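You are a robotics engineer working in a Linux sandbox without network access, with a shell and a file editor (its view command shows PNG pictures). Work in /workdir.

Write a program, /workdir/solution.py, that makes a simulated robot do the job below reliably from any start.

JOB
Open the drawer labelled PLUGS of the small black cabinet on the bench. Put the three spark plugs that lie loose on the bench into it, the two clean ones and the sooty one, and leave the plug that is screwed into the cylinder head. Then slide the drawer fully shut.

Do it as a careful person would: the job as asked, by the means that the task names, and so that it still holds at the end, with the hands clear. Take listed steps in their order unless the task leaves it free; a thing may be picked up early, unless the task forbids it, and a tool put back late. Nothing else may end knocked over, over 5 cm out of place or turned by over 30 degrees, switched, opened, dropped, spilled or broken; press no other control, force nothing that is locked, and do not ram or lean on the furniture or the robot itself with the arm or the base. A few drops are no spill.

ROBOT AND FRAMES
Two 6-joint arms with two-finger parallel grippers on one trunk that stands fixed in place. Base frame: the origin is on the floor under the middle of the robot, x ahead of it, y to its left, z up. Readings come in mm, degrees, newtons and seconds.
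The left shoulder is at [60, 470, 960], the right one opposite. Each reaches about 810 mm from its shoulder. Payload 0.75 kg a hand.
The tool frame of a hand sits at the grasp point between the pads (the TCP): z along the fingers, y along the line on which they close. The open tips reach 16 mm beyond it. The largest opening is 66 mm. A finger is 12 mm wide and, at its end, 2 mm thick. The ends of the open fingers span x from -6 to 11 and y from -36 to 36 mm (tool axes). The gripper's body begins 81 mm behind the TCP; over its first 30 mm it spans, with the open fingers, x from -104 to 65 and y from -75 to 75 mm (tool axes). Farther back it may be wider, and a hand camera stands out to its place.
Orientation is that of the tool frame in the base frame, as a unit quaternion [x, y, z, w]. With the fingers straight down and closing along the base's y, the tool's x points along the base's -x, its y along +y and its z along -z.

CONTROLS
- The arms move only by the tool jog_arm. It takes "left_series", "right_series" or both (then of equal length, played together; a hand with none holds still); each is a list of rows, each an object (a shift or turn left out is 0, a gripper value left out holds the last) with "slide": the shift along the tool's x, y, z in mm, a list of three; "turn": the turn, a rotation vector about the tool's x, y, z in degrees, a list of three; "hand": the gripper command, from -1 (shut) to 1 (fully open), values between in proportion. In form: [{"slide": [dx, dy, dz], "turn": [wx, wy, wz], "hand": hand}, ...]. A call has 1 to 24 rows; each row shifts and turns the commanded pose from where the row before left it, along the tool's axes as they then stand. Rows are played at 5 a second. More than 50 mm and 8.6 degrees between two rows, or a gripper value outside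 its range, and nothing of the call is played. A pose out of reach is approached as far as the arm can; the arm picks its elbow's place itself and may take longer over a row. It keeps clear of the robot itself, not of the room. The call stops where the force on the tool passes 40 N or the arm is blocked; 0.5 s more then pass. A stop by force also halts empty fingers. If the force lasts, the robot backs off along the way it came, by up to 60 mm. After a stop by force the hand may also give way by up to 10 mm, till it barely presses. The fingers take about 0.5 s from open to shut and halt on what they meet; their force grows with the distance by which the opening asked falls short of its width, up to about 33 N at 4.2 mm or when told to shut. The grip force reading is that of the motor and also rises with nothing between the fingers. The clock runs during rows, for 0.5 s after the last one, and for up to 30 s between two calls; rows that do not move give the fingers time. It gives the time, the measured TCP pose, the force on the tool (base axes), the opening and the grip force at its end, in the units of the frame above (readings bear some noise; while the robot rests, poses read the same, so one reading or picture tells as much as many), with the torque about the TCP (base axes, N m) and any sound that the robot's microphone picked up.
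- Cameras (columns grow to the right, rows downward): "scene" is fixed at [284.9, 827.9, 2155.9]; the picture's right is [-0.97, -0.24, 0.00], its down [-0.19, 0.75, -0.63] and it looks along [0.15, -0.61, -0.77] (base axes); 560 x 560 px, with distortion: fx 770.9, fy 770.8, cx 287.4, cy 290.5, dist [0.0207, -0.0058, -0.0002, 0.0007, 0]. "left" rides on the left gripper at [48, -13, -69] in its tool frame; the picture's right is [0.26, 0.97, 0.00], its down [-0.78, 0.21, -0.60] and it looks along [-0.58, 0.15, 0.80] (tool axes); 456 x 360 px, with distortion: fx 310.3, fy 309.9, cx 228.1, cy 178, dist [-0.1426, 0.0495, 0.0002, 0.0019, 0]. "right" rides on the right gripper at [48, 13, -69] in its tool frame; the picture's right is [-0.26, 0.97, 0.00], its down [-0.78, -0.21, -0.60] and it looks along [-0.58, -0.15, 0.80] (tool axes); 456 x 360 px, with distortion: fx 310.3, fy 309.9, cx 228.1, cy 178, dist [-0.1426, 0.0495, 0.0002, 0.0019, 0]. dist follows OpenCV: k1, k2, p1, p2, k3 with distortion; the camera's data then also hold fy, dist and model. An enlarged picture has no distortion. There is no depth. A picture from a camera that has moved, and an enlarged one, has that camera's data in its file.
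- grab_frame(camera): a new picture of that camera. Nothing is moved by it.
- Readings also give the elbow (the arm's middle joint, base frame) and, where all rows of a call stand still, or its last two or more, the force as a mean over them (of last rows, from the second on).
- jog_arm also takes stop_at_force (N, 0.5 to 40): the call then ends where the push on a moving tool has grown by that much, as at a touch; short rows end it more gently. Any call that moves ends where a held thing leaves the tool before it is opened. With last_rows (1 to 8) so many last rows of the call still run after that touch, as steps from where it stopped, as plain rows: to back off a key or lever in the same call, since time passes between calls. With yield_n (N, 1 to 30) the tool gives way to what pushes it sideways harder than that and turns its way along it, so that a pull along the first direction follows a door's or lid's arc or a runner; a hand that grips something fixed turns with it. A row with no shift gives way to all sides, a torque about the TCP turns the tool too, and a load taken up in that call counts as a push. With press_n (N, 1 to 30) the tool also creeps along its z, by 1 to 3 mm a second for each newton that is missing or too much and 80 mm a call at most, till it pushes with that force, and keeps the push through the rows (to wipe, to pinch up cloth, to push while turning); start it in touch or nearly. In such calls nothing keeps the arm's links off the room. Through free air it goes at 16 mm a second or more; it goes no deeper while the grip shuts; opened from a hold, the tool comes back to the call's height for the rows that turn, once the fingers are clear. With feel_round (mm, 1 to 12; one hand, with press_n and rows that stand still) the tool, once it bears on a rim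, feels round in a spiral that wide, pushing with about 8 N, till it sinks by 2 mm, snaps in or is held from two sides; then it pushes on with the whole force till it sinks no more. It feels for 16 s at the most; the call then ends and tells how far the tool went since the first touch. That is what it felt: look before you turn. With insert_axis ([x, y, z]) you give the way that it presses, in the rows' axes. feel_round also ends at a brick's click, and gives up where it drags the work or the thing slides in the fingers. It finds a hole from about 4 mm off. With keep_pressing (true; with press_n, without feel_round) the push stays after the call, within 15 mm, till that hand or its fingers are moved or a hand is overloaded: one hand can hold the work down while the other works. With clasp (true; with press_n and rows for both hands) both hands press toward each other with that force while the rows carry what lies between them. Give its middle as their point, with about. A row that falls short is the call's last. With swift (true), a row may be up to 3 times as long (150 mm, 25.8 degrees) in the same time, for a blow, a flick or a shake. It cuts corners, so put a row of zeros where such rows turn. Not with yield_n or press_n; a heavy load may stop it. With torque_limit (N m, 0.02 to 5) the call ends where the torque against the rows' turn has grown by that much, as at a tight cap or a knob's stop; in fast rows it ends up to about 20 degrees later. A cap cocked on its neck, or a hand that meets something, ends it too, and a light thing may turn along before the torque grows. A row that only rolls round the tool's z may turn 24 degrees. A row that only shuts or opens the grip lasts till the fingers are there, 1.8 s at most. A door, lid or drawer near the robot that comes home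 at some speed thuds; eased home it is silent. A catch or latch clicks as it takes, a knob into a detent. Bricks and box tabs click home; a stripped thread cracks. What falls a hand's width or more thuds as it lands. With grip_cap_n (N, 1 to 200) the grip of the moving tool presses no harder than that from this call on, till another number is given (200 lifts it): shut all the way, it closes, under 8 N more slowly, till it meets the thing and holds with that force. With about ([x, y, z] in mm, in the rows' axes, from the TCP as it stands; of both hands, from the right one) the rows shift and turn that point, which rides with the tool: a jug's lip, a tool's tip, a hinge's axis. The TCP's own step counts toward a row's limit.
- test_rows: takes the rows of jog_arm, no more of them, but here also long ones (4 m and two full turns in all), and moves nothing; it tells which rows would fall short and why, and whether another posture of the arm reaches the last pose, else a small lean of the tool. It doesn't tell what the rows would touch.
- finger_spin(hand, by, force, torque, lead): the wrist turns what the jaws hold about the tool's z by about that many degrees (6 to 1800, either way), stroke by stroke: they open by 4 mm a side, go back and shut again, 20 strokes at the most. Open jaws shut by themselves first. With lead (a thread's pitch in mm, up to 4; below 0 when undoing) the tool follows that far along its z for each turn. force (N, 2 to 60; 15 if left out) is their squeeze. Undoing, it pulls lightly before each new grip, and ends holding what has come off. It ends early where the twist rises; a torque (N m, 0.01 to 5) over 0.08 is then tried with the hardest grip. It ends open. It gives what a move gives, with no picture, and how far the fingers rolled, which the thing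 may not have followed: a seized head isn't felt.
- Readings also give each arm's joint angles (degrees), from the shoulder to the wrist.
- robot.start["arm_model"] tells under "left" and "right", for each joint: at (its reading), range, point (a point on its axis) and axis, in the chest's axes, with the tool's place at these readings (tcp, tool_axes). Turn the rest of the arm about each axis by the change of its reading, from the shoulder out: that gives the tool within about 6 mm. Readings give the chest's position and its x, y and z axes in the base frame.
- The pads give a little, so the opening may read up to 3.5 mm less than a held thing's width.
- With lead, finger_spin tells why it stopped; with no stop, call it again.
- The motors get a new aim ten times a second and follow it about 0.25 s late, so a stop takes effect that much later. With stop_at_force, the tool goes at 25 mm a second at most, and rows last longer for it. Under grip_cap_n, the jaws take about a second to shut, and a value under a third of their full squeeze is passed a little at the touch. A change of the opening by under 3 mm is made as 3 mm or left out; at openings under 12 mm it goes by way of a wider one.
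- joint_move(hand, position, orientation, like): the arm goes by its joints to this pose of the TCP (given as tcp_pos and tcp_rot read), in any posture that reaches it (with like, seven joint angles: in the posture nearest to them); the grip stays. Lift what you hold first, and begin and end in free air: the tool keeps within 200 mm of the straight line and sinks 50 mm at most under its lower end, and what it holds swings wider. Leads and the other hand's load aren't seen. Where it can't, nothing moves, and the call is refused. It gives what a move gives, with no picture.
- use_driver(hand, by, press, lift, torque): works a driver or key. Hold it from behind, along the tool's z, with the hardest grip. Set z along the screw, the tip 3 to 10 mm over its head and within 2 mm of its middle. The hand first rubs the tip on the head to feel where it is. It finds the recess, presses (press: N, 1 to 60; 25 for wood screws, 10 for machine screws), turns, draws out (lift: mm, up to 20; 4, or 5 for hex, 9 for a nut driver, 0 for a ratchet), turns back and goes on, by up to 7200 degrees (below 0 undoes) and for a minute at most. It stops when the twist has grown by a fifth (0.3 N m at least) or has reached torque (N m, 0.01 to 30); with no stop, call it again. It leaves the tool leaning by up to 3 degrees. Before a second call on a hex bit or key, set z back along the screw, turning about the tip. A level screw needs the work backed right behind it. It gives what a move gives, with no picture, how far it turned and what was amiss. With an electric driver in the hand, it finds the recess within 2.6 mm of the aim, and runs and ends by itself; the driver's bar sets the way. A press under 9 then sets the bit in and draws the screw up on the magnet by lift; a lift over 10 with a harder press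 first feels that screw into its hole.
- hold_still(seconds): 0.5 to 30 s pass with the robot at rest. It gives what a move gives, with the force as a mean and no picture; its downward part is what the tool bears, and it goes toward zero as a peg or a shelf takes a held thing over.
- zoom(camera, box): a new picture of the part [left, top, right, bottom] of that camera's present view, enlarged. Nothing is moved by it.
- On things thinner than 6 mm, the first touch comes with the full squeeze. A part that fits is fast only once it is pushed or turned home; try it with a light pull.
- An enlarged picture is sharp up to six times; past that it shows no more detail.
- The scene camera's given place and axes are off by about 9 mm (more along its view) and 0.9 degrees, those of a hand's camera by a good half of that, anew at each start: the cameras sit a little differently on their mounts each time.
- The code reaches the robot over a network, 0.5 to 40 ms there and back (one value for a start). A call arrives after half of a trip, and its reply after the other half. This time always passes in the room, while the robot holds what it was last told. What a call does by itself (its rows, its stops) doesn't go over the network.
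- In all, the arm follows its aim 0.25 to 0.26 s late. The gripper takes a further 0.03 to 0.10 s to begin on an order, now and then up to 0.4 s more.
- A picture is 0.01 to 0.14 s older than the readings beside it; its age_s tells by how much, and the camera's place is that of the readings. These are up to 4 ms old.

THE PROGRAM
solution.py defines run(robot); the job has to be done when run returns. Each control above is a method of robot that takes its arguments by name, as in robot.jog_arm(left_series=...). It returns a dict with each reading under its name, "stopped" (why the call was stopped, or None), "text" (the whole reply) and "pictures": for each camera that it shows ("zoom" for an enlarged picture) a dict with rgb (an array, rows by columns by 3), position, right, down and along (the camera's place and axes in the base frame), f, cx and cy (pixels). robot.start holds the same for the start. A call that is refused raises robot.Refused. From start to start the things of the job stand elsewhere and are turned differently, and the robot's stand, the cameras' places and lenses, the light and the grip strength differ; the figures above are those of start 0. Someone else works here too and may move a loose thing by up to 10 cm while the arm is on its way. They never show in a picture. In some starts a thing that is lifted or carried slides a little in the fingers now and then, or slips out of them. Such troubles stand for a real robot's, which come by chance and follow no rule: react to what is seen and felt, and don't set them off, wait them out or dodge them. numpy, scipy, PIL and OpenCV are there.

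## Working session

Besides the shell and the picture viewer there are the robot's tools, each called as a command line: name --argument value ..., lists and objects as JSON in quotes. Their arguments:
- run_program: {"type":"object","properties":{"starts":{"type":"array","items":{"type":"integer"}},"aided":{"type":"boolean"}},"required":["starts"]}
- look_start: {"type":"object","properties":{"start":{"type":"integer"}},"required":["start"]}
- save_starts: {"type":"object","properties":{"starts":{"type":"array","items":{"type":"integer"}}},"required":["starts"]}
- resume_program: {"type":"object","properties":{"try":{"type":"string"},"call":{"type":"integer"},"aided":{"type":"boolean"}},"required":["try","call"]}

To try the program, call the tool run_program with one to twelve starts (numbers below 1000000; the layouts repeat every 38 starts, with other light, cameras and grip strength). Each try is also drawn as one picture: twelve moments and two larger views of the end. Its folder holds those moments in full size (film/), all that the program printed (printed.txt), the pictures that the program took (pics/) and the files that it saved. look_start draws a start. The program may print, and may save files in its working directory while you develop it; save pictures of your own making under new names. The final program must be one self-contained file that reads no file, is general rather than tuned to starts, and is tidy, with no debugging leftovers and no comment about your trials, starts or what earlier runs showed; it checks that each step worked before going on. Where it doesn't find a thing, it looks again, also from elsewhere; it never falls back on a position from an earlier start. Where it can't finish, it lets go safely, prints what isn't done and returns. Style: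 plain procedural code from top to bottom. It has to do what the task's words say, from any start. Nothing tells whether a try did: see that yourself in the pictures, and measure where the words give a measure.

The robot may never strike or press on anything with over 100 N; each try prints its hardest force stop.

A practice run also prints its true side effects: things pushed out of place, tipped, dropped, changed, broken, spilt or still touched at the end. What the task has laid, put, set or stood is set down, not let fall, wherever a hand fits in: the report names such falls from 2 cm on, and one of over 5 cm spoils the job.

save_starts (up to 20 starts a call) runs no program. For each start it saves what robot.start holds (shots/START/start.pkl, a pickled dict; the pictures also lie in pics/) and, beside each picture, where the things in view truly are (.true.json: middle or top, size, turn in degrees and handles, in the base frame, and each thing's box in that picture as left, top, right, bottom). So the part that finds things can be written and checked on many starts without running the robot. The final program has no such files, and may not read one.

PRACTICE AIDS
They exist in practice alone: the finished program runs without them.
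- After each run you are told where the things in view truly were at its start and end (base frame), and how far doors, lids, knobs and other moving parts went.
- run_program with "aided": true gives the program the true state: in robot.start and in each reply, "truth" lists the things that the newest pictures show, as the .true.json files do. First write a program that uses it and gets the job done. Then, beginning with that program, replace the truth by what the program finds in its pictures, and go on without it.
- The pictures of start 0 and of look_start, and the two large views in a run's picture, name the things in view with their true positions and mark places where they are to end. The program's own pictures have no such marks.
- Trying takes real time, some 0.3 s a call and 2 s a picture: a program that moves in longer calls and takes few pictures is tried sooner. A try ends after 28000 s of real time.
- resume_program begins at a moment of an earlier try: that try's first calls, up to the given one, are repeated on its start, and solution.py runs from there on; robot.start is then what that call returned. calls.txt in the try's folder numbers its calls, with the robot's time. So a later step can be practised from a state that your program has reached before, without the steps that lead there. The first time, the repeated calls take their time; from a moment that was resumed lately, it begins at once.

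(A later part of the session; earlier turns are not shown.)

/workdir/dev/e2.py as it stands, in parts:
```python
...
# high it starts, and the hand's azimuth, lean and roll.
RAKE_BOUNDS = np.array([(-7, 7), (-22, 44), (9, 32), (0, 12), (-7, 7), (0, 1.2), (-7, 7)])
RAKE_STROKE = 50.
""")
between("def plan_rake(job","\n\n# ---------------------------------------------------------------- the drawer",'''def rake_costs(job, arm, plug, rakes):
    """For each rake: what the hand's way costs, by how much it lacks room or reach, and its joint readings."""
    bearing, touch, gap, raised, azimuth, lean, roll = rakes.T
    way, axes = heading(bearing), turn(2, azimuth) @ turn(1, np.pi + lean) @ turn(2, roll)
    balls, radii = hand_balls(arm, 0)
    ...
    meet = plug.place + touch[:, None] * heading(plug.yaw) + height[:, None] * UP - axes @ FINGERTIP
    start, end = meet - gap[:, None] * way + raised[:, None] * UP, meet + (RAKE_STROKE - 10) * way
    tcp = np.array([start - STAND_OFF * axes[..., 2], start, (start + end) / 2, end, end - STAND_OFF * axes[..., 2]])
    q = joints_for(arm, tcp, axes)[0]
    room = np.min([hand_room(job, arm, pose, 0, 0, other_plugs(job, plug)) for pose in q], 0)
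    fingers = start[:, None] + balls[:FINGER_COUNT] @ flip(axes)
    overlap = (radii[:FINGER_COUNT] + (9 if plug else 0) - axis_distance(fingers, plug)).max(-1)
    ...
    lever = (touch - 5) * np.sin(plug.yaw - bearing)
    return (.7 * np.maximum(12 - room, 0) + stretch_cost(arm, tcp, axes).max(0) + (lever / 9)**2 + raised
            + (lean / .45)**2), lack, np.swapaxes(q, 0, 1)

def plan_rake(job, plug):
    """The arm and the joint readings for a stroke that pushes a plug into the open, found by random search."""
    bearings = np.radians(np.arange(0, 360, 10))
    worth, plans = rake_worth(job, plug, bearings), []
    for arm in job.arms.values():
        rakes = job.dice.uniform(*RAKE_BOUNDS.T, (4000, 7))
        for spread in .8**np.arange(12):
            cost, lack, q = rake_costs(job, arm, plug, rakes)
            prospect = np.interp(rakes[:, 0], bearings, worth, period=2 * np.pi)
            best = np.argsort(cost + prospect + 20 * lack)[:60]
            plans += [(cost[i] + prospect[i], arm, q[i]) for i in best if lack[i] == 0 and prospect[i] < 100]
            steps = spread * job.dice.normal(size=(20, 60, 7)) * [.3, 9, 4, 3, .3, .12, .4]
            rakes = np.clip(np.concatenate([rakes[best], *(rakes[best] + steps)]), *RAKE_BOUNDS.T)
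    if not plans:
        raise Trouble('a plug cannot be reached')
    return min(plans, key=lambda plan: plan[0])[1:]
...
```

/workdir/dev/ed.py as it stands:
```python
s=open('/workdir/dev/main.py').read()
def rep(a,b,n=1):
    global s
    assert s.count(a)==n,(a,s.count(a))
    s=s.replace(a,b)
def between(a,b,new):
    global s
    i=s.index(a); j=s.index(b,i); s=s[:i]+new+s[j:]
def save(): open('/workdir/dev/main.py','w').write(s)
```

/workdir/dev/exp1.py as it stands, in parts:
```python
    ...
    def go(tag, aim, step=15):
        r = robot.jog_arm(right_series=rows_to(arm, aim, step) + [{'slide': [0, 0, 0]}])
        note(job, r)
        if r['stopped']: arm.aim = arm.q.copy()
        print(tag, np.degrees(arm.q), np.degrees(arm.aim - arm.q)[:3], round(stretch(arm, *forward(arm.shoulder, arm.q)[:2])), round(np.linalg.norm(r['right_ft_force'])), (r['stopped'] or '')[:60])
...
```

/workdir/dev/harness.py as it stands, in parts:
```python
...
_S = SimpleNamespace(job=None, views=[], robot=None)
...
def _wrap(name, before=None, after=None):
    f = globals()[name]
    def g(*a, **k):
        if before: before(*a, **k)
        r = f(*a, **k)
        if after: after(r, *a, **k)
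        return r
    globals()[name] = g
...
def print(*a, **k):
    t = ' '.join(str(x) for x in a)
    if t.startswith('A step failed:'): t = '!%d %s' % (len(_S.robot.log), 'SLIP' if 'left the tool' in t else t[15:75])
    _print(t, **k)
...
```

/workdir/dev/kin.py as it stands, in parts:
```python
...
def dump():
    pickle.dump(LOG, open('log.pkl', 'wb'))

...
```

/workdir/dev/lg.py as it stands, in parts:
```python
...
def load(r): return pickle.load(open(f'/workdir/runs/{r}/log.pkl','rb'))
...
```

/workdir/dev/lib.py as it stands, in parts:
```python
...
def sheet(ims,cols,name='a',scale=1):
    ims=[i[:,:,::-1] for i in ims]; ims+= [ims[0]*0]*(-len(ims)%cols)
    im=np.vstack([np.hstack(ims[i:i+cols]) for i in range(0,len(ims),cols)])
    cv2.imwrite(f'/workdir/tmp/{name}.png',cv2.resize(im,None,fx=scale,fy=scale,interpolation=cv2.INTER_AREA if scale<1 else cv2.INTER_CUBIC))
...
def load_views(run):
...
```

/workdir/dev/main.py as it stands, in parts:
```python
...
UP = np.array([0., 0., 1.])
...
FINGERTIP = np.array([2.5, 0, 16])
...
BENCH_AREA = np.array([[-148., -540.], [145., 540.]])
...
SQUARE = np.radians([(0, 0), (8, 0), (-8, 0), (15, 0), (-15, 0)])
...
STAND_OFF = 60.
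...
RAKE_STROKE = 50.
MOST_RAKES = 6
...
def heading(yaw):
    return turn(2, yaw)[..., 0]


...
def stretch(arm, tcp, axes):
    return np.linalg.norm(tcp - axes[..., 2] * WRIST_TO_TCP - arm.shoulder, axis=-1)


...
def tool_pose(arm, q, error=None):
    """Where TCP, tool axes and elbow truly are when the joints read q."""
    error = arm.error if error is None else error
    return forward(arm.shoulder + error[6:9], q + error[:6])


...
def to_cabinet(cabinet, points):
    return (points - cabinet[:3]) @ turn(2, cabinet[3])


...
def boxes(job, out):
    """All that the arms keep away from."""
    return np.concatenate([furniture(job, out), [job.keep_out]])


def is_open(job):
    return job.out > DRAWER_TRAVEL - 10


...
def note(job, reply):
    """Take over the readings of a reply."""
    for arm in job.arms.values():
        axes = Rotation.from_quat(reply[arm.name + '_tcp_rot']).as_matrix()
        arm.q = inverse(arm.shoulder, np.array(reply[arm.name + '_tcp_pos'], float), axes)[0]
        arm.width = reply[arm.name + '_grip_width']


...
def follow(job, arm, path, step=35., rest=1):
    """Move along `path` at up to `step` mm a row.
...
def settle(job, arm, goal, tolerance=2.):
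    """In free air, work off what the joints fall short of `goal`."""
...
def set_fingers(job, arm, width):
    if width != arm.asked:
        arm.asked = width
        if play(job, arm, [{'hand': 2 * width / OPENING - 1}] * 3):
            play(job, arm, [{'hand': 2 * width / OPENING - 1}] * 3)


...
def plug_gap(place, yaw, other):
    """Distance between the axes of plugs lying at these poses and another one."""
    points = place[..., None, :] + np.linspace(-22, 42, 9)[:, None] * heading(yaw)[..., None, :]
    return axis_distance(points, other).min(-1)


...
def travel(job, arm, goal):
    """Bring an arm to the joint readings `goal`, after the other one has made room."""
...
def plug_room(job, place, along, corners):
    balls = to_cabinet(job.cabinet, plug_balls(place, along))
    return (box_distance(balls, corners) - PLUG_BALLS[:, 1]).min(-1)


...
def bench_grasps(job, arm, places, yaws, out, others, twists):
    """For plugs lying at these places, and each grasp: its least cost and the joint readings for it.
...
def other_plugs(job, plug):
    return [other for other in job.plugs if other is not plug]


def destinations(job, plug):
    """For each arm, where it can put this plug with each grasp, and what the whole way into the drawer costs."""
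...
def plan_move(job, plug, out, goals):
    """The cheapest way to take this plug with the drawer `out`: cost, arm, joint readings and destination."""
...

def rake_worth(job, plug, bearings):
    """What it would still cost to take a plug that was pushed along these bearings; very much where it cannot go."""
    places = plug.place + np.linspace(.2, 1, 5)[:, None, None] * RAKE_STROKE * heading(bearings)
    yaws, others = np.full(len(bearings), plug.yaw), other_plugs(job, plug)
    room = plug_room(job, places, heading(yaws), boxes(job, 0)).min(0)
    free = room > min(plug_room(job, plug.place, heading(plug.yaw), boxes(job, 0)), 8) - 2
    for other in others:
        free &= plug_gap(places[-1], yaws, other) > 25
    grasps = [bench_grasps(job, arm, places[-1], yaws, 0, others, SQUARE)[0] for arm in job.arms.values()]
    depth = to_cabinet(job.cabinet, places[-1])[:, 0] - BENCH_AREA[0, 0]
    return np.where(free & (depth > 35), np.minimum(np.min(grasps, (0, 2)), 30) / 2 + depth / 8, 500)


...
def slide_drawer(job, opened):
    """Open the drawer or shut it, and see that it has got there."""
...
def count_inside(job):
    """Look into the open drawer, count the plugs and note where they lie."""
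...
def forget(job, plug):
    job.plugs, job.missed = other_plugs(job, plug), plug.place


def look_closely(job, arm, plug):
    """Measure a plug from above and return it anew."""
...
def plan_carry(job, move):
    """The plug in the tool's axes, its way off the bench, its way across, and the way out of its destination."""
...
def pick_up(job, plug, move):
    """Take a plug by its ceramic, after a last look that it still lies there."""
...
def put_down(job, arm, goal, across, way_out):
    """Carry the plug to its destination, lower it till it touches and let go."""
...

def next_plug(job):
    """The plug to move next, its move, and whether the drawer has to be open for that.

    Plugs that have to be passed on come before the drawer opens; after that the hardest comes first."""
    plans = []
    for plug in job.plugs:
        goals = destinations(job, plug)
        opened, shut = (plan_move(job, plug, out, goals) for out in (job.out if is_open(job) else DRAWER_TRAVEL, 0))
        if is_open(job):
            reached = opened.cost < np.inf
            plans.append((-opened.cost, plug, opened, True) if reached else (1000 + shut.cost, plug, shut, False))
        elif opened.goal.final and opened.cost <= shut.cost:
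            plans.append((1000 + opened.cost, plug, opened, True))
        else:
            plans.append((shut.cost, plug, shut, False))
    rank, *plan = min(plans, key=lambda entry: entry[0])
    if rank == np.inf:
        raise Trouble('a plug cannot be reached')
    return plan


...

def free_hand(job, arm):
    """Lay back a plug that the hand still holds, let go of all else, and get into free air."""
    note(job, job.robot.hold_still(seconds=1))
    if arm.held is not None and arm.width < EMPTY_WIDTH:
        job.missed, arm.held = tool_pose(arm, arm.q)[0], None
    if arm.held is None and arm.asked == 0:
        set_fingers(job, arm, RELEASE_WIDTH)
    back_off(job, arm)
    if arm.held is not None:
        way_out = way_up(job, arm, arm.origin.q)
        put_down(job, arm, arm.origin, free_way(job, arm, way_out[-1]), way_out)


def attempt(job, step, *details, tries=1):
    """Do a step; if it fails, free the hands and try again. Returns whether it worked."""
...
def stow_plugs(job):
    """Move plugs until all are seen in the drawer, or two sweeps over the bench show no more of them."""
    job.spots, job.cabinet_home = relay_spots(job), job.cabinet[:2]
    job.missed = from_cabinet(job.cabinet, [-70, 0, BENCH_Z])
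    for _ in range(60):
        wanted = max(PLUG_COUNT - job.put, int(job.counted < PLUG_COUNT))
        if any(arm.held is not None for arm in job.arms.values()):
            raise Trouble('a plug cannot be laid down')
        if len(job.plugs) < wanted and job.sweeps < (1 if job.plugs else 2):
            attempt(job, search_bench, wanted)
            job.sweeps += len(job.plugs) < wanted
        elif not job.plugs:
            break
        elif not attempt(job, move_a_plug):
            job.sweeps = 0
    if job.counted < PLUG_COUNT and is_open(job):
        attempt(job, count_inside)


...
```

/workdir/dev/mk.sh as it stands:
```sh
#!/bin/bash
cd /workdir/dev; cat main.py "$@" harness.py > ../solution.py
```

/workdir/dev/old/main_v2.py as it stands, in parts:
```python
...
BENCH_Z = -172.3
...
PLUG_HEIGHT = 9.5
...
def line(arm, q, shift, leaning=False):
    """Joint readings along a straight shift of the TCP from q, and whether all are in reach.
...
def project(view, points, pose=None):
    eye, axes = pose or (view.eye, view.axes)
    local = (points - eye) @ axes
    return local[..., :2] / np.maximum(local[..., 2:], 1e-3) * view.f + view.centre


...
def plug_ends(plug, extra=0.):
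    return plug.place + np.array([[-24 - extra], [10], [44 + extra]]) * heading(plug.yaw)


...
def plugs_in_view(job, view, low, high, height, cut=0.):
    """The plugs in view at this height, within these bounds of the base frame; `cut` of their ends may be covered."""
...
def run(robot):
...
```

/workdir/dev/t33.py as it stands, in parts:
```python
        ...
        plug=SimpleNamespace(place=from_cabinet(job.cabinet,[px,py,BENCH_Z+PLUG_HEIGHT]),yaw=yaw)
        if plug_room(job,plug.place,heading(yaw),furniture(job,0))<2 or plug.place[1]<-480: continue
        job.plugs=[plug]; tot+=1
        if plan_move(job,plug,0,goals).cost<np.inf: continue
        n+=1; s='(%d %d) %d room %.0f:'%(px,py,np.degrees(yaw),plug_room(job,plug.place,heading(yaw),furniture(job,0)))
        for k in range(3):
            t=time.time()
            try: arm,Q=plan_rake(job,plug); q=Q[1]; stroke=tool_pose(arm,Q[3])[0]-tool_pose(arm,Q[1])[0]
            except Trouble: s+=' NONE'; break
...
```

```bash
cd /workdir/dev; cat > e3.py <<'E'
exec(open('ed.py').read())
rep("(9, 32), (0, 12), (-7, 7), (0, 1.2)","(3, 32), (0, 17), (-7, 7), (0, 1.2)")
rep('''    start, end = meet - gap[:, None] * way + raised[:, None] * UP, meet + (RAKE_STROKE - 10) * way
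    tcp = np.array([start - STAND_OFF * axes[..., 2], start, (start + end) / 2, end, end - STAND_OFF * axes[..., 2]])
''','''    start, end, back = meet - gap[:, None] * way, meet + (RAKE_STROKE - 10) * way, -STAND_OFF * axes[..., 2]
    above = start + raised[:, None] * UP
    tcp = np.array([above + back, above, start, (start + end) / 2, end, end + back + 15 * UP])
''')
rep("fingers = start[:, None] + balls","fingers = above[:, None] + balls")
between("    return np.where(free & (depth > 35)","\n\n\ndef rake_costs",'''    return np.where(free & (depth > 35), np.minimum(np.min(grasps, (0, 2)), 30) / 2 + depth / 4, 500)''')
rep("prospect[i] < 100]","prospect[i] < 200]")
rep('''def next_plug(job):
    """The plug to move next, its move, and whether the drawer has to be open for that.

    Plugs that have to be passed on come before the drawer opens; after that the hardest comes first."""
    plans = []
''','''def rake(job, plug):
    """Push a plug that no grasp reaches into the open, with shut fingers."""
    job.rakes += 1
    arm, path = plan_rake(job, plug)
    set_fingers(job, arm, 0)
    travel(job, arm, path[0])
    settle(job, arm, path[0], 3)
    forget(job, plug)
    follow(job, arm, path[1:2], step=10)
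    settle(job, arm, path[1])
    follow(job, arm, path[2:], step=6)


def next_plug(job):
    """The plug to move next, its move, and whether the drawer has to be open for that; None if there is none.

    Plugs that have to be passed on or raked come before the drawer opens; after that the hardest comes first."""
    plans = []
''')
between("        if is_open(job):\n            reached","def free_hand",'''        if is_open(job) and opened.cost < np.inf:
            plans.append((-opened.cost, plug, opened, True))
        elif opened.goal.final and opened.cost < np.inf and opened.cost <= shut.cost:
            plans.append((1000 + opened.cost, plug, opened, True))
        elif shut.cost < np.inf or job.rakes < MOST_RAKES:
            plans.append((min(shut.cost, 500), plug, shut, False))
    return min(plans, key=lambda plan: plan[0])[1:] if plans else None


def move_a_plug(job, plug, planned, opened):
    """Take one plug a stage further: into the drawer, or to where that can be done from."""
    if (opened and not is_open(job)) or (not opened and job.out > 5):
        slide_drawer(job, opened)
        return
    plug = look_closely(job, planned.arm, plug)
    move = plan_move(job, plug, job.out, destinations(job, plug))
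    if move.cost > planned.cost + 15:
        return
    if move.cost == np.inf:
        rake(job, plug)
        return
    carry = plan_carry(job, move)
    pick_up(job, plug, move)
    move.arm.held = carry.held
    follow(job, move.arm, carry.lift, step=15, rest=0)
    put_down(job, move.arm, move.goal, carry.across, carry.way_out)
    if move.goal.final:
        count_inside(job)


''')
rep('''        elif not job.plugs:
            break
        elif not attempt(job, move_a_plug):
            job.sweeps = 0
''','''            continue
        plan = next_plug(job)
        if plan is None:
            break
        if not attempt(job, move_a_plug, *plan) or plan[1].cost == np.inf:
            job.sweeps = 0
''')
save()
E
python e3.py; sed -i 's/tool_pose(arm,Q\[3\])\[0\]-tool_pose(arm,Q\[1\])/tool_pose(arm,Q[4])[0]-tool_pose(arm,Q[1])/' t33.py
(python t33.py 0 > /tmp/a.txt 2>&1 & python t33.py 1 > /tmp/b.txt 2>&1; wait); cat /tmp/a.txt /tmp/b.txt | grep -E "inf|NONE|cabinet|Error|\(68 99"
```

```text
cabinet 575 116
cabinet 625 -84
(46 125) 349 room 53: l[-60. -21.   0.] lean 55 room -1 (2s) -> inf l[-65. -19.  -5.] lean 55 room -1 (2s) -> 62
cabinet 625 -134
(42 100) 48 room 18: NONE
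cabinet 575 -84
(95 103) 352 room 34: l[-63. -21.  -0.] lean 56 room -1 (2s) -> inf l[-37.  21. -16.] lean 53 room -1 (2s) -> 51
(93 141) 48 room 59: l[-37. -55.  -0.] lean 54 room -1 (2s) -> inf l[-57.  11. -14.] lean 55 room -1 (2s) -> 102
cabinet 575 -34
cabinet 575 -134
(68 99) 216 room 9: l[36. 36. -0.] lean 56 room -1 (2s) -> inf l[ -8.  43. -17.] lean 60 room -1 (2s) -> inf l[-49. -53.   0.] lean 56 room -1 (2s) -> inf
(91 -295) 159 room 5: r[-44.  -0. -16.] lean 38 room -1 (2s) -> inf r[-71.  10.  -0.] lean 36 room 2 (2s) -> 25
(91 129) 49 room 47: l[-45. -52.  -1.] lean 60 room 3 (2s) -> inf l[-43.   6. -17.] lean 61 room -1 (1s) -> inf l[-52. -39.  -0.] lean 55 room -1 (2s) -> 51
```

```bash
cd /workdir/dev; cat > e4.py <<'E'
exec(open('ed.py').read())
between("def rake_worth(job","\n\n\ndef rake_costs",'''def rake_prospects(job, plug, bearings):
    """How hard a plug is still to get at after a push along each bearing; very hard where it should not go."""
    places = plug.place + np.linspace(0, RAKE_STROKE, 6)[:, None, None] * heading(bearings)
    yaws, others = np.full(len(bearings), plug.yaw), other_plugs(job, plug)
    room = plug_room(job, places, heading(yaws), boxes(job, 0))
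    depth = to_cabinet(job.cabinet, places)[..., 0] - BENCH_AREA[0, 0]
    grasp = np.min([bench_grasps(job, arm, places[-1], yaws, 0, others, SQUARE)[0] for arm in job.arms.values()], (0, 2))
    free = (room.min(0) > np.minimum(room[0], 8) - 2) & (depth[-1] > 35) & ((depth[-1] < depth[0]) | (grasp < np.inf))
    for other in others:
        free &= plug_gap(places[-1], yaws, other) > 25
    return np.where(free, np.minimum(grasp, 30) / 2 + depth[-1] / 4, 500)''')
rep("worth, plans = rake_worth(job, plug, bearings), []","prospects, plans = rake_prospects(job, plug, bearings), []")
rep("bearings, worth, period","bearings, prospects, period")
rep("(lever / 9)**2 + raised\n","(lever / 9)**2 + raised / 2\n")
rep("    job.rakes += 1\n","    job.rakes, job.sweeps = job.rakes + 1, 0\n")
rep(" or plan[1].cost == np.inf:",":")
save()
E
python e4.py; (python t33.py 0 > /tmp/a.txt 2>&1 & python t33.py 1 > /tmp/b.txt 2>&1; wait); cat /tmp/a.txt /tmp/b.txt | grep -E "inf|NONE|cabinet|Error|\(68 99"
cat >> harness.py <<'E'
_wrap('plan_rake', after=lambda r, job, plug: print('%d RAKE %s' % (len(_S.robot.log), r[0].name[0]), to_cabinet(job.cabinet, plug.place)[:2].round().astype(int), round(np.degrees(plug.yaw)) % 360, (tool_pose(r[0], r[1][4])[0] - tool_pose(r[0], r[1][1])[0]).round()))
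E
./mk.sh
```

```text
cabinet 575 116
cabinet 625 -84
(46 125) 349 room 53: l[-64. -19.   0.] lean 55 room -1 (2s) -> inf l[-70. -15.  -0.] lean 50 room -1 (2s) -> 63
cabinet 625 -134
(42 100) 48 room 18: NONE
cabinet 575 -84
(95 103) 352 room 34: l[-61. -22.  -0.] lean 56 room -1 (1s) -> inf l[-37.  22. -17.] lean 53 room -1 (2s) -> 51
cabinet 575 -34
cabinet 575 -134
(68 99) 216 room 9: l[-43.   4. -17.] lean 59 room -1 (1s) -> 49
(91 -295) 159 room 5: r[-43.  -2. -16.] lean 36 room -1 (1s) -> inf r[-64.  10.   0.] lean 32 room 1 (1s) -> 25
(91 129) 49 room 47: l[-39. -19. -17.] lean 60 room -1 (1s) -> inf l[-44.   0. -17.] lean 56 room -1 (1s) -> 58
```

run_program --starts '[24,21]' --aided true

```text
start 24: the program ran to its end; ended at 517 s after 224 calls; force stops 0; side effects: none; picture: runs/023_start24/film.png
truly, at the start (base frame, mm): plugs drawer middle [645.0, -134.0, 1073.0], slid to 0.0 (shut 0.0, open 121.0); spark plug middle [506.0, -314.0, 930.0], turned 72.0 degrees; sooty spark plug middle [522.0, 161.0, 930.0], turned -162.0 degrees; spark plug middle [568.0, -27.0, 930.0], turned -151.0 degrees; nuts drawer middle [645.0, -346.0, 1073.0], slid to 0.0 (shut 0.0, open 121.0); needles drawer middle [645.0, -345.0, 1009.0], slid to 0.0 (shut 0.0, open 121.0); nut middle [687.0, -365.0, 1067.0], turned -86.0 degrees; nut middle [687.0, -330.0, 1067.0], turned -91.0 degrees; fuses drawer middle [645.0, -240.0, 1073.0], slid to 0.0 (shut 0.0, open 121.0); gaskets drawer middle [645.0, -345.0, 945.0], slid to 0.0 (shut 0.0, open 121.0); nut middle [716.0, -361.0, 1067.0], turned -91.0 degrees; clips drawer middle [645.0, -239.0, 1009.0], slid to 0.0 (shut 0.0, open 121.0); nut middle [716.0, -330.0, 1067.0], turned -90.0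 degrees
truly, at the end (base frame, mm): plugs drawer middle [648.0, -133.0, 1073.0], slid to 0.0 (shut 0.0, open 121.0); sooty spark plug middle [630.0, -113.0, 1072.0], turned -168.0 degrees; nuts drawer middle [647.0, -345.0, 1073.0], slid to 0.0 (shut 0.0, open 121.0); needles drawer middle [647.0, -345.0, 1009.0], slid to 0.0 (shut 0.0, open 121.0); nut middle [689.0, -365.0, 1067.0], turned -87.0 degrees; nut middle [689.0, -330.0, 1067.0], turned -91.0 degrees; fuses drawer middle [647.0, -239.0, 1073.0], slid to 0.0 (shut 0.0, open 121.0); gaskets drawer middle [647.0, -345.0, 945.0], slid to 0.0 (shut 0.0, open 121.0); nut middle [718.0, -361.0, 1067.0], turned -91.0 degrees; clips drawer middle [647.0, -239.0, 1009.0], slid to 0.0 (shut 0.0, open 121.0)
truly, parts that move: plugs drawer slides from 0 (shut) to 121 (open) mm: 0 at the start, 0 to 117.7 on the way, 0 at the end; nuts drawer slides from 0 (shut) to 121 (open) mm: 0 at the start, 0 to 0 on the way, 0 at the end; needles drawer slides from 0 (shut) to 121 (open) mm: 0 at the start, 0 to 0 on the way, 0 at the end; fuses drawer slides from 0 (shut) to 121 (open) mm: 0 at the start, 0 to 0 on the way, 0 at the end; gaskets drawer slides from 0 (shut) to 121 (open) mm: 0 at the start, 0 to 0 on the way, 0 at the end; clips drawer slides from 0 (shut) to 121 (open) mm: 0 at the start, 0 to 0 on the way, 0 at the end; springs drawer slides from 0 (shut) to 121 (open) mm: 0 at the start, 0 to 0 on the way, 0 at the end; jets drawer slides from 0 (shut) to 121 (open) mm: 0 at the start, 0 to 0 on the way, 0 at the end
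[ 578. -134. 1093.]
44 l [-40 298] 199 c34 [-85 204] ok
70 r [  3 111] 209 c36 [ -60 -316] ok
out 117.7 [-2. -1.]
114 r [ -75 -192] 69 c15 IN ok seen 1
135 r [-83 203] 201 c15 IN ok seen 2
159 r [ -71 -322] 26 c9 IN !171 the fingers missed the ceramic
177 r [ -55 -319] 198 c6 IN ok seen 3
out 0.0 [4. 1.]

start 21: the program ran to its end; ended at 604 s after 247 calls; force stops 3, the hardest at 40 N; side effects: none; picture: runs/023_start21/film.png
truly, at the start (base frame, mm): plugs drawer middle [645.0, -84.0, 1073.0], slid to 0.0 (shut 0.0, open 121.0); spark plug middle [541.0, -295.0, 930.0], turned -112.0 degrees; sooty spark plug middle [544.0, 222.0, 930.0], turned -53.0 degrees; spark plug middle [610.0, 118.0, 930.0], turned 85.0 degrees; nuts drawer middle [645.0, -296.0, 1073.0], slid to 0.0 (shut 0.0, open 121.0); needles drawer middle [645.0, -295.0, 1009.0], slid to 0.0 (shut 0.0, open 121.0); gaskets drawer middle [645.0, -295.0, 945.0], slid to 0.0 (shut 0.0, open 121.0); additive bottle cap middle [740.0, -530.0, 1129.0], turned -90.0 degrees; screwdriver middle [690.0, 426.0, 931.0], turned -90.0 degrees
truly, at the end (base frame, mm): plugs drawer middle [650.0, -82.0, 1073.0], slid to 0.0 (shut 0.0, open 121.0); spark plug middle [651.0, -91.0, 1072.0], turned 20.0 degrees; nuts drawer middle [647.0, -294.0, 1073.0], slid to 0.0 (shut 0.0, open 121.0); needles drawer middle [647.0, -294.0, 1009.0], slid to 0.0 (shut 0.0, open 121.0); gaskets drawer middle [647.0, -294.0, 945.0], slid to 0.0 (shut 0.0, open 121.0); additive bottle cap middle [740.0, -530.0, 1129.0], turned -90.0 degrees; fuses drawer middle [648.0, -188.0, 1073.0], slid to 0.0 (shut 0.0, open 121.0)
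truly, parts that move: plugs drawer slides from 0 (shut) to 121 (open) mm: 0 at the start, 0 to 120.1 on the way, 0 at the end; nuts drawer slides from 0 (shut) to 121 (open) mm: 0 at the start, 0 to 0 on the way, 0 at the end; needles drawer slides from 0 (shut) to 121 (open) mm: 0 at the start, 0 to 0 on the way, 0 at the end; gaskets drawer slides from 0 (shut) to 121 (open) mm: 0 at the start, 0 to 0 on the way, 0 at the end; fuses drawer slides from 0 (shut) to 121 (open) mm: 0 at the start, 0 to 0 on the way, 0 at the end; clips drawer slides from 0 (shut) to 121 (open) mm: 0 at the start, 0 to 0 on the way, 0 at the end; springs drawer slides from 0 (shut) to 121 (open) mm: 0 at the start, 0 to 0 on the way, 0 at the end; floats drawer slides from 0 (shut) to 121 (open) mm: 0 at the start, 0 to 0 on the way, 0 at the end
[ 579.  -89. 1092.]
44 r [ -29 -200] 247 c33 [ -59 -160] ok
64 l [-37 317] 306 c44 [-106  120] ok
88 l [ 35 189] 86 c70 [-84  40] ok
113 r [-85  33] 173 c29 [ -84 -280] ok
out 119.6 [-0.  0.]
155 r [-108  118] 0 c22 IN [stop@161 in row 4 (right hand): the force on the tool passed ]
[stop@162 in row 4 (right hand): the force on the tool passed ]
[stop@163 in row 5 (right hand): the force on the tool passed ]
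ok seen 1
178 r [ -59 -160] 179 c14 IN ok seen 2
201 r [ -82 -281] 179 c10 IN ok seen 3
out 0.4 [5. 3.]
```

```bash
cd /workdir/dev; cat > t35.py <<'E'
from lib import *
job,vs=load_views('023_start24')
ims=[]
for v in vs:
    if not 150<v.call<180: continue
    job.cabinet=v.cab; job.out=v.out
    if v.tag=='drawer': continue
    low,high=job.cabinet[:2]+BENCH_AREA
    P=plugs_in_view(job,v,low,high,job.cabinet[2]+BENCH_Z+PLUG_HEIGHT)
    print(v.tag,v.call,[(p.place.round(),round(np.degrees(p.yaw)%360),round(float(p.score),2)) for p in P],[(t['centre'],t['yaw']) for t in v.truth if t['centre'][2]<1000])
    im=v.rgb.copy()
    for p in P:
        e=project(v,plug_ends(p)).astype(int); cv2.line(im,tuple(e[0]),tuple(e[2]),(0,255,0),1); cv2.circle(im,tuple(e[0]),3,(255,255,0),1)
    ims.append(im)
sheet(ims,3,'a')
E
python t35.py
cat > snap.py <<'E'
"""python snap.py RUN CODE AFTER : job state at the first step of stow_plugs after that call"""
import sys,pickle
exec(compile(open(sys.argv[2]).read(),'old','exec'))
class End(BaseException): pass
class Fake:
    def __init__(s,run):
        s.all=pickle.load(open(f'/workdir/runs/{run}/log.pkl','rb')); s.start=s.all[0][2]; s.n=1
    def __getattr__(s,name):
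        def call(**kw):
            e=s.all[s.n]; assert e[0]==name,(s.n,name,e[0]); s.n+=1; return e[2]
        return call
R=Fake(sys.argv[1]); _a=attempt
def attempt(job,step,*a,**k):
    if R.n>int(sys.argv[3]):
        job.robot=None; pickle.dump(job,open('/workdir/tmp/job.pkl','wb')); print('resume at call',R.n-1,step.__name__); raise End()
    return _a(job,step,*a,**k)
try: run(R)
except End: pass
E
python snap.py 021_start24 old/main_v2.py 72
```

```text
bench 158 [(array([ 509., -458.,  930.]), 26, 1.29)] [([510.0, -452.0, 930.0], -157.0)]
standoff 162 [(array([ 526., -450.,  930.]), 201, 1.47)] [([510.0, -452.0, 930.0], -157.0)]
bench 174 [(array([ 523., -452.,  930.]), 200, 1.33)] [([510.0, -455.0, 930.0], -159.0)]
bench 176 [(array([ 525., -454.,  930.]), 198, 1.34)] [([510.0, -455.0, 930.0], -159.0)]
standoff 179 [] [([510.0, -455.0, 930.0], -159.0)]
A step failed: a plug is not where it was
resume at call 73 search_bench
```

View /workdir/tmp/a.png

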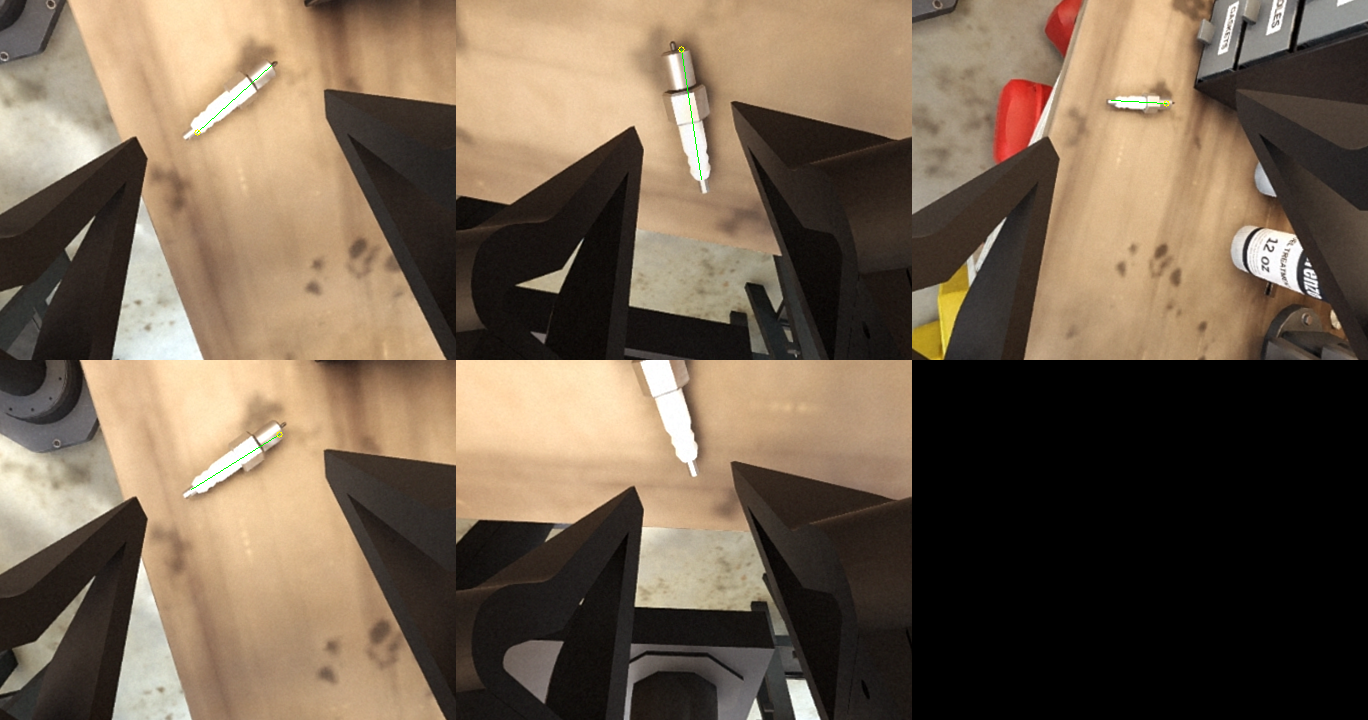

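```bash
cd /workdir/dev; cat > cont.py <<'E'


def run(robot):
    import pickle
    job = pickle.load(open('/workdir/tmp/job.pkl', 'rb')); job.robot = robot; _S.job = job
    job.rakes = 0
    for a in job.arms.values(): a.strain = .15
    missed, home = job.missed, job.cabinet_home
    attempt(job, stow_plugs)
    if job.out > 1: attempt(job, slide_drawer, False, tries=2)
    for arm in job.arms.values():
        if not arm.parked: attempt(job, park, arm, tries=2)
E
./mk.sh cont.py
```

```text
(no output)
```

resume_program --try "021_start24" --call 73 --aided true

```text
start 24: the program ran to its end; ended at 709 s after 172 calls; force stops 0; side effects: none; picture: runs/024_start24/film.png
truly, at the start (base frame, mm): plugs drawer middle [645.0, -134.0, 1073.0], slid to 0.0 (shut 0.0, open 121.0); spark plug middle [506.0, -314.0, 930.0], turned 72.0 degrees; sooty spark plug middle [522.0, 161.0, 930.0], turned -162.0 degrees; spark plug middle [568.0, -27.0, 930.0], turned -151.0 degrees; nuts drawer middle [645.0, -346.0, 1073.0], slid to 0.0 (shut 0.0, open 121.0); needles drawer middle [645.0, -345.0, 1009.0], slid to 0.0 (shut 0.0, open 121.0); nut middle [687.0, -365.0, 1067.0], turned -86.0 degrees; nut middle [687.0, -330.0, 1067.0], turned -91.0 degrees; fuses drawer middle [645.0, -240.0, 1073.0], slid to 0.0 (shut 0.0, open 121.0); gaskets drawer middle [645.0, -345.0, 945.0], slid to 0.0 (shut 0.0, open 121.0); nut middle [716.0, -361.0, 1067.0], turned -91.0 degrees; clips drawer middle [645.0, -239.0, 1009.0], slid to 0.0 (shut 0.0, open 121.0); nut middle [716.0, -330.0, 1067.0], turned -90.0 degrees
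truly, at the end (base frame, mm): plugs drawer middle [650.0, -133.0, 1073.0], slid to -0.0 (shut 0.0, open 121.0); spark plug middle [637.0, -38.0, 930.0], turned -125.0 degrees; nuts drawer middle [647.0, -345.0, 1073.0], slid to 0.0 (shut 0.0, open 121.0); needles drawer middle [647.0, -345.0, 1009.0], slid to 0.0 (shut 0.0, open 121.0); nut middle [689.0, -365.0, 1067.0], turned -87.0 degrees; nut middle [690.0, -330.0, 1067.0], turned -91.0 degrees; fuses drawer middle [649.0, -239.0, 1073.0], slid to 0.0 (shut 0.0, open 121.0); gaskets drawer middle [647.0, -345.0, 945.0], slid to 0.0 (shut 0.0, open 121.0); clips drawer middle [649.0, -239.0, 1009.0], slid to 0.0 (shut 0.0, open 121.0)
truly, parts that move: plugs drawer slides from 0 (shut) to 121 (open) mm: 0 at the start, 0 to 117.2 on the way, -0 at the end; nuts drawer slides from 0 (shut) to 121 (open) mm: 0 at the start, 0 to 0 on the way, 0 at the end; needles drawer slides from 0 (shut) to 121 (open) mm: 0 at the start, 0 to 0 on the way, 0 at the end; fuses drawer slides from 0 (shut) to 121 (open) mm: 0 at the start, 0 to 0 on the way, 0 at the end; gaskets drawer slides from 0 (shut) to 121 (open) mm: 0 at the start, 0 to 0 on the way, 0 at the end; clips drawer slides from 0 (shut) to 121 (open) mm: 0 at the start, 0 to 0 on the way, 0 at the end; springs drawer slides from 0 (shut) to 121 (open) mm: 0 at the start, 0 to 0 on the way, 0 at the end; jets drawer slides from 0 (shut) to 121 (open) mm: 0 at the start, 0 to 0 on the way, 0 at the end
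6 RAKE l [68 98] 218 [-43.   0. -16.]
20 RAKE l [ 62 102] 215 [-37.  22. -17.]
33 RAKE l [ 67 101] 217 [-24.  36. -17.]
47 RAKE l [ 65 108] 233 [-43.   0. -17.]
58 RAKE l [ 66 108] 233 [-42.   7. -17.]
!73 a plug cannot be reached
out 117.0 [-3. -1.]
99 r [ -73 -191] 73 c15 IN ok seen 1
124 r [-80 202] 201 c19 IN ok seen 2
seen 2
out -0.2 [6. 1.]
```

```bash
cd /workdir/dev; cat > t36.py <<'E'
from lib import *
run=sys.argv[1]
job,vs=load_views(run)
log=pickle.load(open(f'/workdir/runs/{run}/log.pkl','rb'))
for i in range(int(sys.argv[2]),int(sys.argv[3])):
    n,kw,d=log[i]
    if n!='jog_arm': print(i,n); continue
    h='left' if 'left_series' in kw else 'right'; arm=job.arms[h]; note(job,d)
    tcp,axes,_=tool_pose(arm,arm.q); tip=tcp+axes@FINGERTIP
    t=min([t for t in d['truth'] if t['name'].endswith('spark plug')],key=lambda t:np.linalg.norm(t['centre']-tip))
    print(i,h[0],len(kw[h+'_series']),'tip',tip.round(),'z',axes[:,2],'s',round(stretch(arm,tcp,axes)),np.array(d[h+'_ft_force']).round(),t['centre'],t['yaw'],t['tilt'])
E
python t36.py 024_start24 4 60; ls /workdir/runs/024_start24/pics | head -30
```

```text
4 r 19 tip [ 522.  -10. 1058.] z [ 0.87 -0.06 -0.49] s 581 [-15. -21.  -5.] [479.0, 64.0, 930.0] -158.0 0
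5 grab_frame
6 l 3 tip [ 296.  465. 1144.] z [ 0.01 -0.05 -1.  ] s 465 [ 4. -0.  4.] [479.0, 64.0, 930.0] -158.0 0
7 r 24 tip [ 364. -418. 1122.] z [ 0.12 -0.17 -0.98] s 476 [12.  4.  7.] [506.0, -314.0, 930.0] 72.0 0
8 r 7 tip [ 302. -470. 1141.] z [ 0.03 -0.   -1.  ] s 464 [10.  1.  7.] [506.0, -314.0, 930.0] 72.0 0
9 l 24 tip [588. -19. 973.] z [ 0.7  -0.52 -0.5 ] s 548 [-13.  17.   2.] [634.0, -42.0, 930.0] -144.0 0
10 l 1 tip [588. -19. 973.] z [ 0.7  -0.52 -0.5 ] s 548 [-12.  14.   1.] [634.0, -42.0, 930.0] -144.0 0
11 l 13 tip [628. -52. 943.] z [ 0.69 -0.53 -0.49] s 593 [-14.  13.   2.] [634.0, -42.0, 930.0] -144.0 0
12 l 24 tip [587. -52. 927.] z [ 0.7  -0.52 -0.49] s 562 [ 18. -23.  -5.] [629.0, -38.0, 930.0] -148.0 0
13 l 14 tip [544. -22. 974.] z [ 0.69 -0.53 -0.49] s 520 [ 14. -19.  -4.] [629.0, -38.0, 930.0] -148.0 0
14 l 24 tip [ 325.  461. 1136.] z [ 0.06 -0.01 -1.  ] s 468 [11. -2.  8.] [479.0, 64.0, 930.0] -158.0 0
15 l 2 tip [ 302.  464. 1143.] z [ 0.02 -0.05 -1.  ] s 466 [11. -1.  8.] [479.0, 64.0, 930.0] -158.0 0
16 r 19 tip [ 475. -102. 1143.] z [ 0.71 -0.1  -0.7 ] s 577 [-11. -18. -12.] [479.0, 64.0, 930.0] -158.0 0
17 grab_frame
18 r 11 tip [ 549.  -35. 1034.] z [ 0.84 -0.08 -0.54] s 578 [1. 1. 4.] [629.0, -38.0, 930.0] -148.0 0
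19 grab_frame
20 r 24 tip [ 363. -423. 1120.] z [ 0.11 -0.15 -0.98] s 473 [12.  3.  7.] [506.0, -314.0, 930.0] 72.0 0
21 r 6 tip [ 303. -470. 1140.] z [ 0.03 -0.   -1.  ] s 463 [9. 1. 8.] [506.0, -314.0, 930.0] 72.0 0
22 l 21 tip [589. -11. 980.] z [ 0.61 -0.59 -0.53] s 552 [-8. 10.  2.] [629.0, -38.0, 930.0] -148.0 0
23 l 2 tip [588. -12. 977.] z [ 0.6  -0.59 -0.54] s 552 [ 2. -3.  5.] [629.0, -38.0, 930.0] -148.0 0
24 l 12 tip [626. -44. 939.] z [ 0.6  -0.58 -0.55] s 594 [-26.  24.  -2.] [629.0, -39.0, 929.0] -145.0 7
25 l 2 tip [624. -44. 943.] z [ 0.6  -0.59 -0.54] s 592 [ 29. -27.   0.] [630.0, -38.0, 930.0] -145.0 0
26 l 24 tip [607. -35. 926.] z [ 0.61 -0.58 -0.54] s 571 [ 24. -21.  -3.] [633.0, -40.0, 930.0] -142.0 0
27 l 22 tip [553.  11. 975.] z [ 0.61 -0.58 -0.54] s 511 [ 18. -17.  -0.] [479.0, 64.0, 930.0] -158.0 0
28 l 19 tip [ 301.  466. 1143.] z [ 0.01 -0.04 -1.  ] s 466 [12. -1.  8.] [479.0, 64.0, 930.0] -158.0 0
29 r 18 tip [ 493. -100. 1135.] z [ 0.68 -0.09 -0.72] s 587 [-10. -15.  -8.] [633.0, -40.0, 930.0] -142.0 0
30 grab_frame
31 r 11 tip [ 557.  -34. 1039.] z [ 0.83 -0.1  -0.55] s 590 [-5. -8.  1.] [633.0, -40.0, 930.0] -142.0 0
32 grab_frame
33 r 24 tip [ 367. -419. 1125.] z [ 0.11 -0.15 -0.98] s 480 [11.  3.  6.] [506.0, -314.0, 930.0] 72.0 0
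34 r 6 tip [ 303. -469. 1141.] z [ 0.03 -0.01 -1.  ] s 464 [12.  2.  8.] [506.0, -314.0, 930.0] 72.0 0
35 l 24 tip [588. -19. 973.] z [ 0.73 -0.47 -0.5 ] s 551 [-16.  17.   0.] [633.0, -40.0, 930.0] -142.0 0
36 l 2 tip [588. -20. 973.] z [ 0.73 -0.48 -0.5 ] s 551 [-14.  17.   1.] [633.0, -40.0, 930.0] -142.0 0
37 l 12 tip [628. -48. 944.] z [ 0.73 -0.48 -0.49] s 593 [-23.  25.  -1.] [633.0, -40.0, 930.0] -142.0 0
38 l 24 tip [613. -21. 927.] z [ 0.73 -0.48 -0.49] s 560 [ 16. -21.  -5.] [633.0, -35.0, 930.0] -126.0 60
39 l 17 tip [564.  15. 973.] z [ 0.73 -0.48 -0.49] s 510 [ 14. -15.  -4.] [633.0, -35.0, 930.0] -126.0 60
40 l 24 tip [ 304.  465. 1143.] z [ 0.02 -0.04 -1.  ] s 467 [11. -0.  8.] [479.0, 64.0, 930.0] -158.0 0
41 l 1 tip [ 302.  465. 1143.] z [ 0.02 -0.04 -1.  ] s 466 [12. -1.  8.] [479.0, 64.0, 930.0] -158.0 0
42 r 24 tip [ 502. -187. 1155.] z [ 0.76  0.17 -0.62] s 494 [ -9. -10.  -7.] [506.0, -314.0, 930.0] 72.0 0
43 r 6 tip [ 489. -105. 1163.] z [ 0.79  0.33 -0.51] s 499 [-10. -11.  -5.] [633.0, -35.0, 930.0] -126.0 60
44 grab_frame
45 r 9 tip [ 530.   -3. 1024.] z [ 0.87  0.05 -0.48] s 559 [-12. -20.  -4.] [479.0, 64.0, 930.0] -158.0 0
46 grab_frame
47 r 24 tip [ 392. -385. 1102.] z [ 0.21 -0.23 -0.95] s 471 [12.  7.  6.] [506.0, -314.0, 930.0] 72.0 0
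48 r 11 tip [ 303. -468. 1141.] z [ 0.03 -0.01 -1.  ] s 463 [10.  1.  8.] [506.0, -314.0, 930.0] 72.0 0
49 l 22 tip [606.   5. 976.] z [ 0.68 -0.51 -0.53] s 551 [-15.  16.   0.] [633.0, -35.0, 930.0] -126.0 60
50 l 12 tip [645. -28. 945.] z [ 0.68 -0.52 -0.52] s 594 [-26.  24.  -1.] [633.0, -35.0, 930.0] -126.0 60
51 l 24 tip [603. -24. 926.] z [ 0.68 -0.51 -0.52] s 559 [ 20. -21.  -2.] [634.0, -36.0, 930.0] -126.0 60
52 l 14 tip [561.   6. 973.] z [ 0.68 -0.52 -0.52] s 518 [ 15. -18.  -2.] [634.0, -36.0, 930.0] -126.0 60
53 l 23 tip [ 302.  466. 1139.] z [ 0.01 -0.05 -1.  ] s 463 [12. -1.  7.] [479.0, 64.0, 930.0] -158.0 0
54 r 23 tip [ 502. -101. 1129.] z [ 0.78  0.02 -0.62] s 546 [-11. -15.  -6.] [634.0, -36.0, 930.0] -126.0 60
55 grab_frame
56 r 15 tip [ 523.   -7. 1045.] z [ 0.85  0.11 -0.52] s 555 [-12. -20.  -4.] [479.0, 64.0, 930.0] -158.0 0
57 grab_frame
58 r 24 tip [ 381. -394. 1110.] z [ 0.2  -0.18 -0.96] s 469 [12.  5.  6.] [506.0, -314.0, 930.0] 72.0 0
59 r 10 tip [ 302. -469. 1141.] z [ 0.03 -0.01 -1.  ] s 464 [9. 1. 4.] [506.0, -314.0, 930.0] 72.0 0
100_right.json
100_right.png
103_right.json
103_right.png
118_right.json
118_right.png
120_right.json
120_right.png
133_right.json
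133_right.png
136_right.json
136_right.png
150_right.json
150_right.png
153_right.json
153_right.png
163_right.json
163_right.png
166_right.json
166_right.png
180_right.json
180_right.png
183_right.json
183_right.png
208_right.json
208_right.png
211_right.json
211_right.png
216_right.json
216_right.png
```

```bash
cd /workdir/dev; cat > e5.py <<'E'
exec(open('ed.py').read())
rep("(3, 32), (0, 17), (-7, 7), (0, 1.2)","(9, 32), (0, 12), (-7, 7), (0, 1.2)")
rep("(lever / 9)**2 + raised / 2\n","(lever / 9)**2 + raised**2 / 4\n")
save()
E
python e5.py; cat > force.py <<'E'


_plan_move = plan_move
def plan_move(job, plug, out, goals):
    m = _plan_move(job, plug, out, goals)
    if job.rakes < 5 and to_cabinet(job.cabinet, plug.place)[0] > -35: m.cost = np.inf
    return m
_next = next_plug
def next_plug(job):
    p = _next(job)
    print('plugs', [(*to_cabinet(job.cabinet, q.place)[:2].round().astype(int).tolist(), round(np.degrees(q.yaw)) % 360) for q in job.plugs])
    c = [q for q in job.plugs if to_cabinet(job.cabinet, q.place)[0] > -35]
    if not c or job.rakes >= 5: return None
    return c[0], plan_move(job, c[0], 0, destinations(job, c[0])), False
E
./mk.sh force.py; (python t33.py 0 > /tmp/a.txt 2>&1 & python t33.py 1 > /tmp/b.txt 2>&1; wait); cat /tmp/a.txt /tmp/b.txt | grep -E "inf|NONE|cabinet|Error|\(68 99| -1?[0-9]\.\] lean" | grep -v " -0.\] lean [0-9]* room -\?[0-9]* ([0-9]s) -> [0-9]*$"
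```

```text
cabinet 575 116
(95 -321) 311 room 27: r[-53. -48.  -5.] lean 46 room -1 (1s) -> 54
(104 84) 174 room 15: l[-55.  46.  -9.] lean 39 room -1 (1s) -> 29
(90 110) 64 room 24: l[-72.   3.  -5.] lean 40 room -1 (1s) -> 30
(95 97) 44 room 17: l[-41.  50.  -7.] lean 41 room -1 (1s) -> 37
(80 106) 48 room 24: l[-71.  12.  -4.] lean 38 room -1 (1s) -> 31
cabinet 625 -84
(-7 89) 331 room 5: l[-36.  61.  -1.] lean 56 room -1 (1s) -> 68
(-24 -168) 250 room 8: r[-28. -49.  -1.] lean 43 room -1 (1s) -> 33
(-7 83) 254 room 7: l[-67. -25.  -1.] lean 51 room -1 (1s) -> 40
cabinet 625 -134
(27 195) 304 room 94: l[-71. -11.  -1.] lean 54 room -1 (1s) -> 47
(6 149) 248 room 43: l[-65. -11.  -1.] lean 51 room -1 (1s) -> 39
(-39 -192) 288 room 2: r[-61. -23.  -3.] lean 37 room -1 (1s) -> 32
(-37 -41) 97 room 13: r[-68. -11.  -2.] lean 35 room -1 (1s) -> 30
(48 122) 159 room 49: l[-71.  -6.  -1.] lean 56 room -1 (1s) -> 56
(51 -322) 309 room 27: r[-66. -28.  -2.] lean 36 room -1 (1s) -> 30
(42 100) 48 room 18: NONE
cabinet 575 -84
(95 103) 352 room 34: l[-63. -22.  -0.] lean 56 room -1 (1s) -> inf l[-20.  60.  -2.] lean 47 room -1 (1s) -> 54
(-25 -51) 280 room 3: r[-59. -24.  -6.] lean 37 room -1 (1s) -> 35
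(93 141) 48 room 59: l[-37. -57.  -0.] lean 55 room -1 (1s) -> inf l[-63. -11.  -3.] lean 54 room -1 (1s) -> 105
cabinet 575 -34
(82 -309) 310 room 15: r[-59. -33.  -6.] lean 41 room -1 (1s) -> 34
(-10 66) 58 room 3: l[-71.  12.  -2.] lean 43 room -1 (1s) -> 47
(80 -306) 37 room 4: r[-71. -13.  -1.] lean 36 room -1 (1s) -> 39
(63 84) 6 room 15: l[-63.  35. -10.] lean 45 room -1 (1s) -> 54
(41 -296) 335 room 11: r[-55. -45.  -2.] lean 32 room -1 (1s) -> 37
(92 83) 188 room 13: l[-54.  38. -12.] lean 53 room -1 (1s) -> 50
cabinet 575 -134
(68 99) 216 room 9: NONE
(75 109) 138 room 30: l[-65.  -6.  -1.] lean 55 room -1 (1s) -> 37
(69 -289) 176 room 9: r[-55. -33. -12.] lean 37 room -1 (1s) -> 28
(91 -295) 159 room 5: r[-65. -30. -10.] lean 45 room -1 (1s) -> 54
(10 77) 358 room 8: r[-37.  43.  -1.] lean 53 room -1 (1s) -> 36
(91 129) 49 room 47: l[-35. -42.   0.] lean 60 room -1 (1s) -> inf NONE
```

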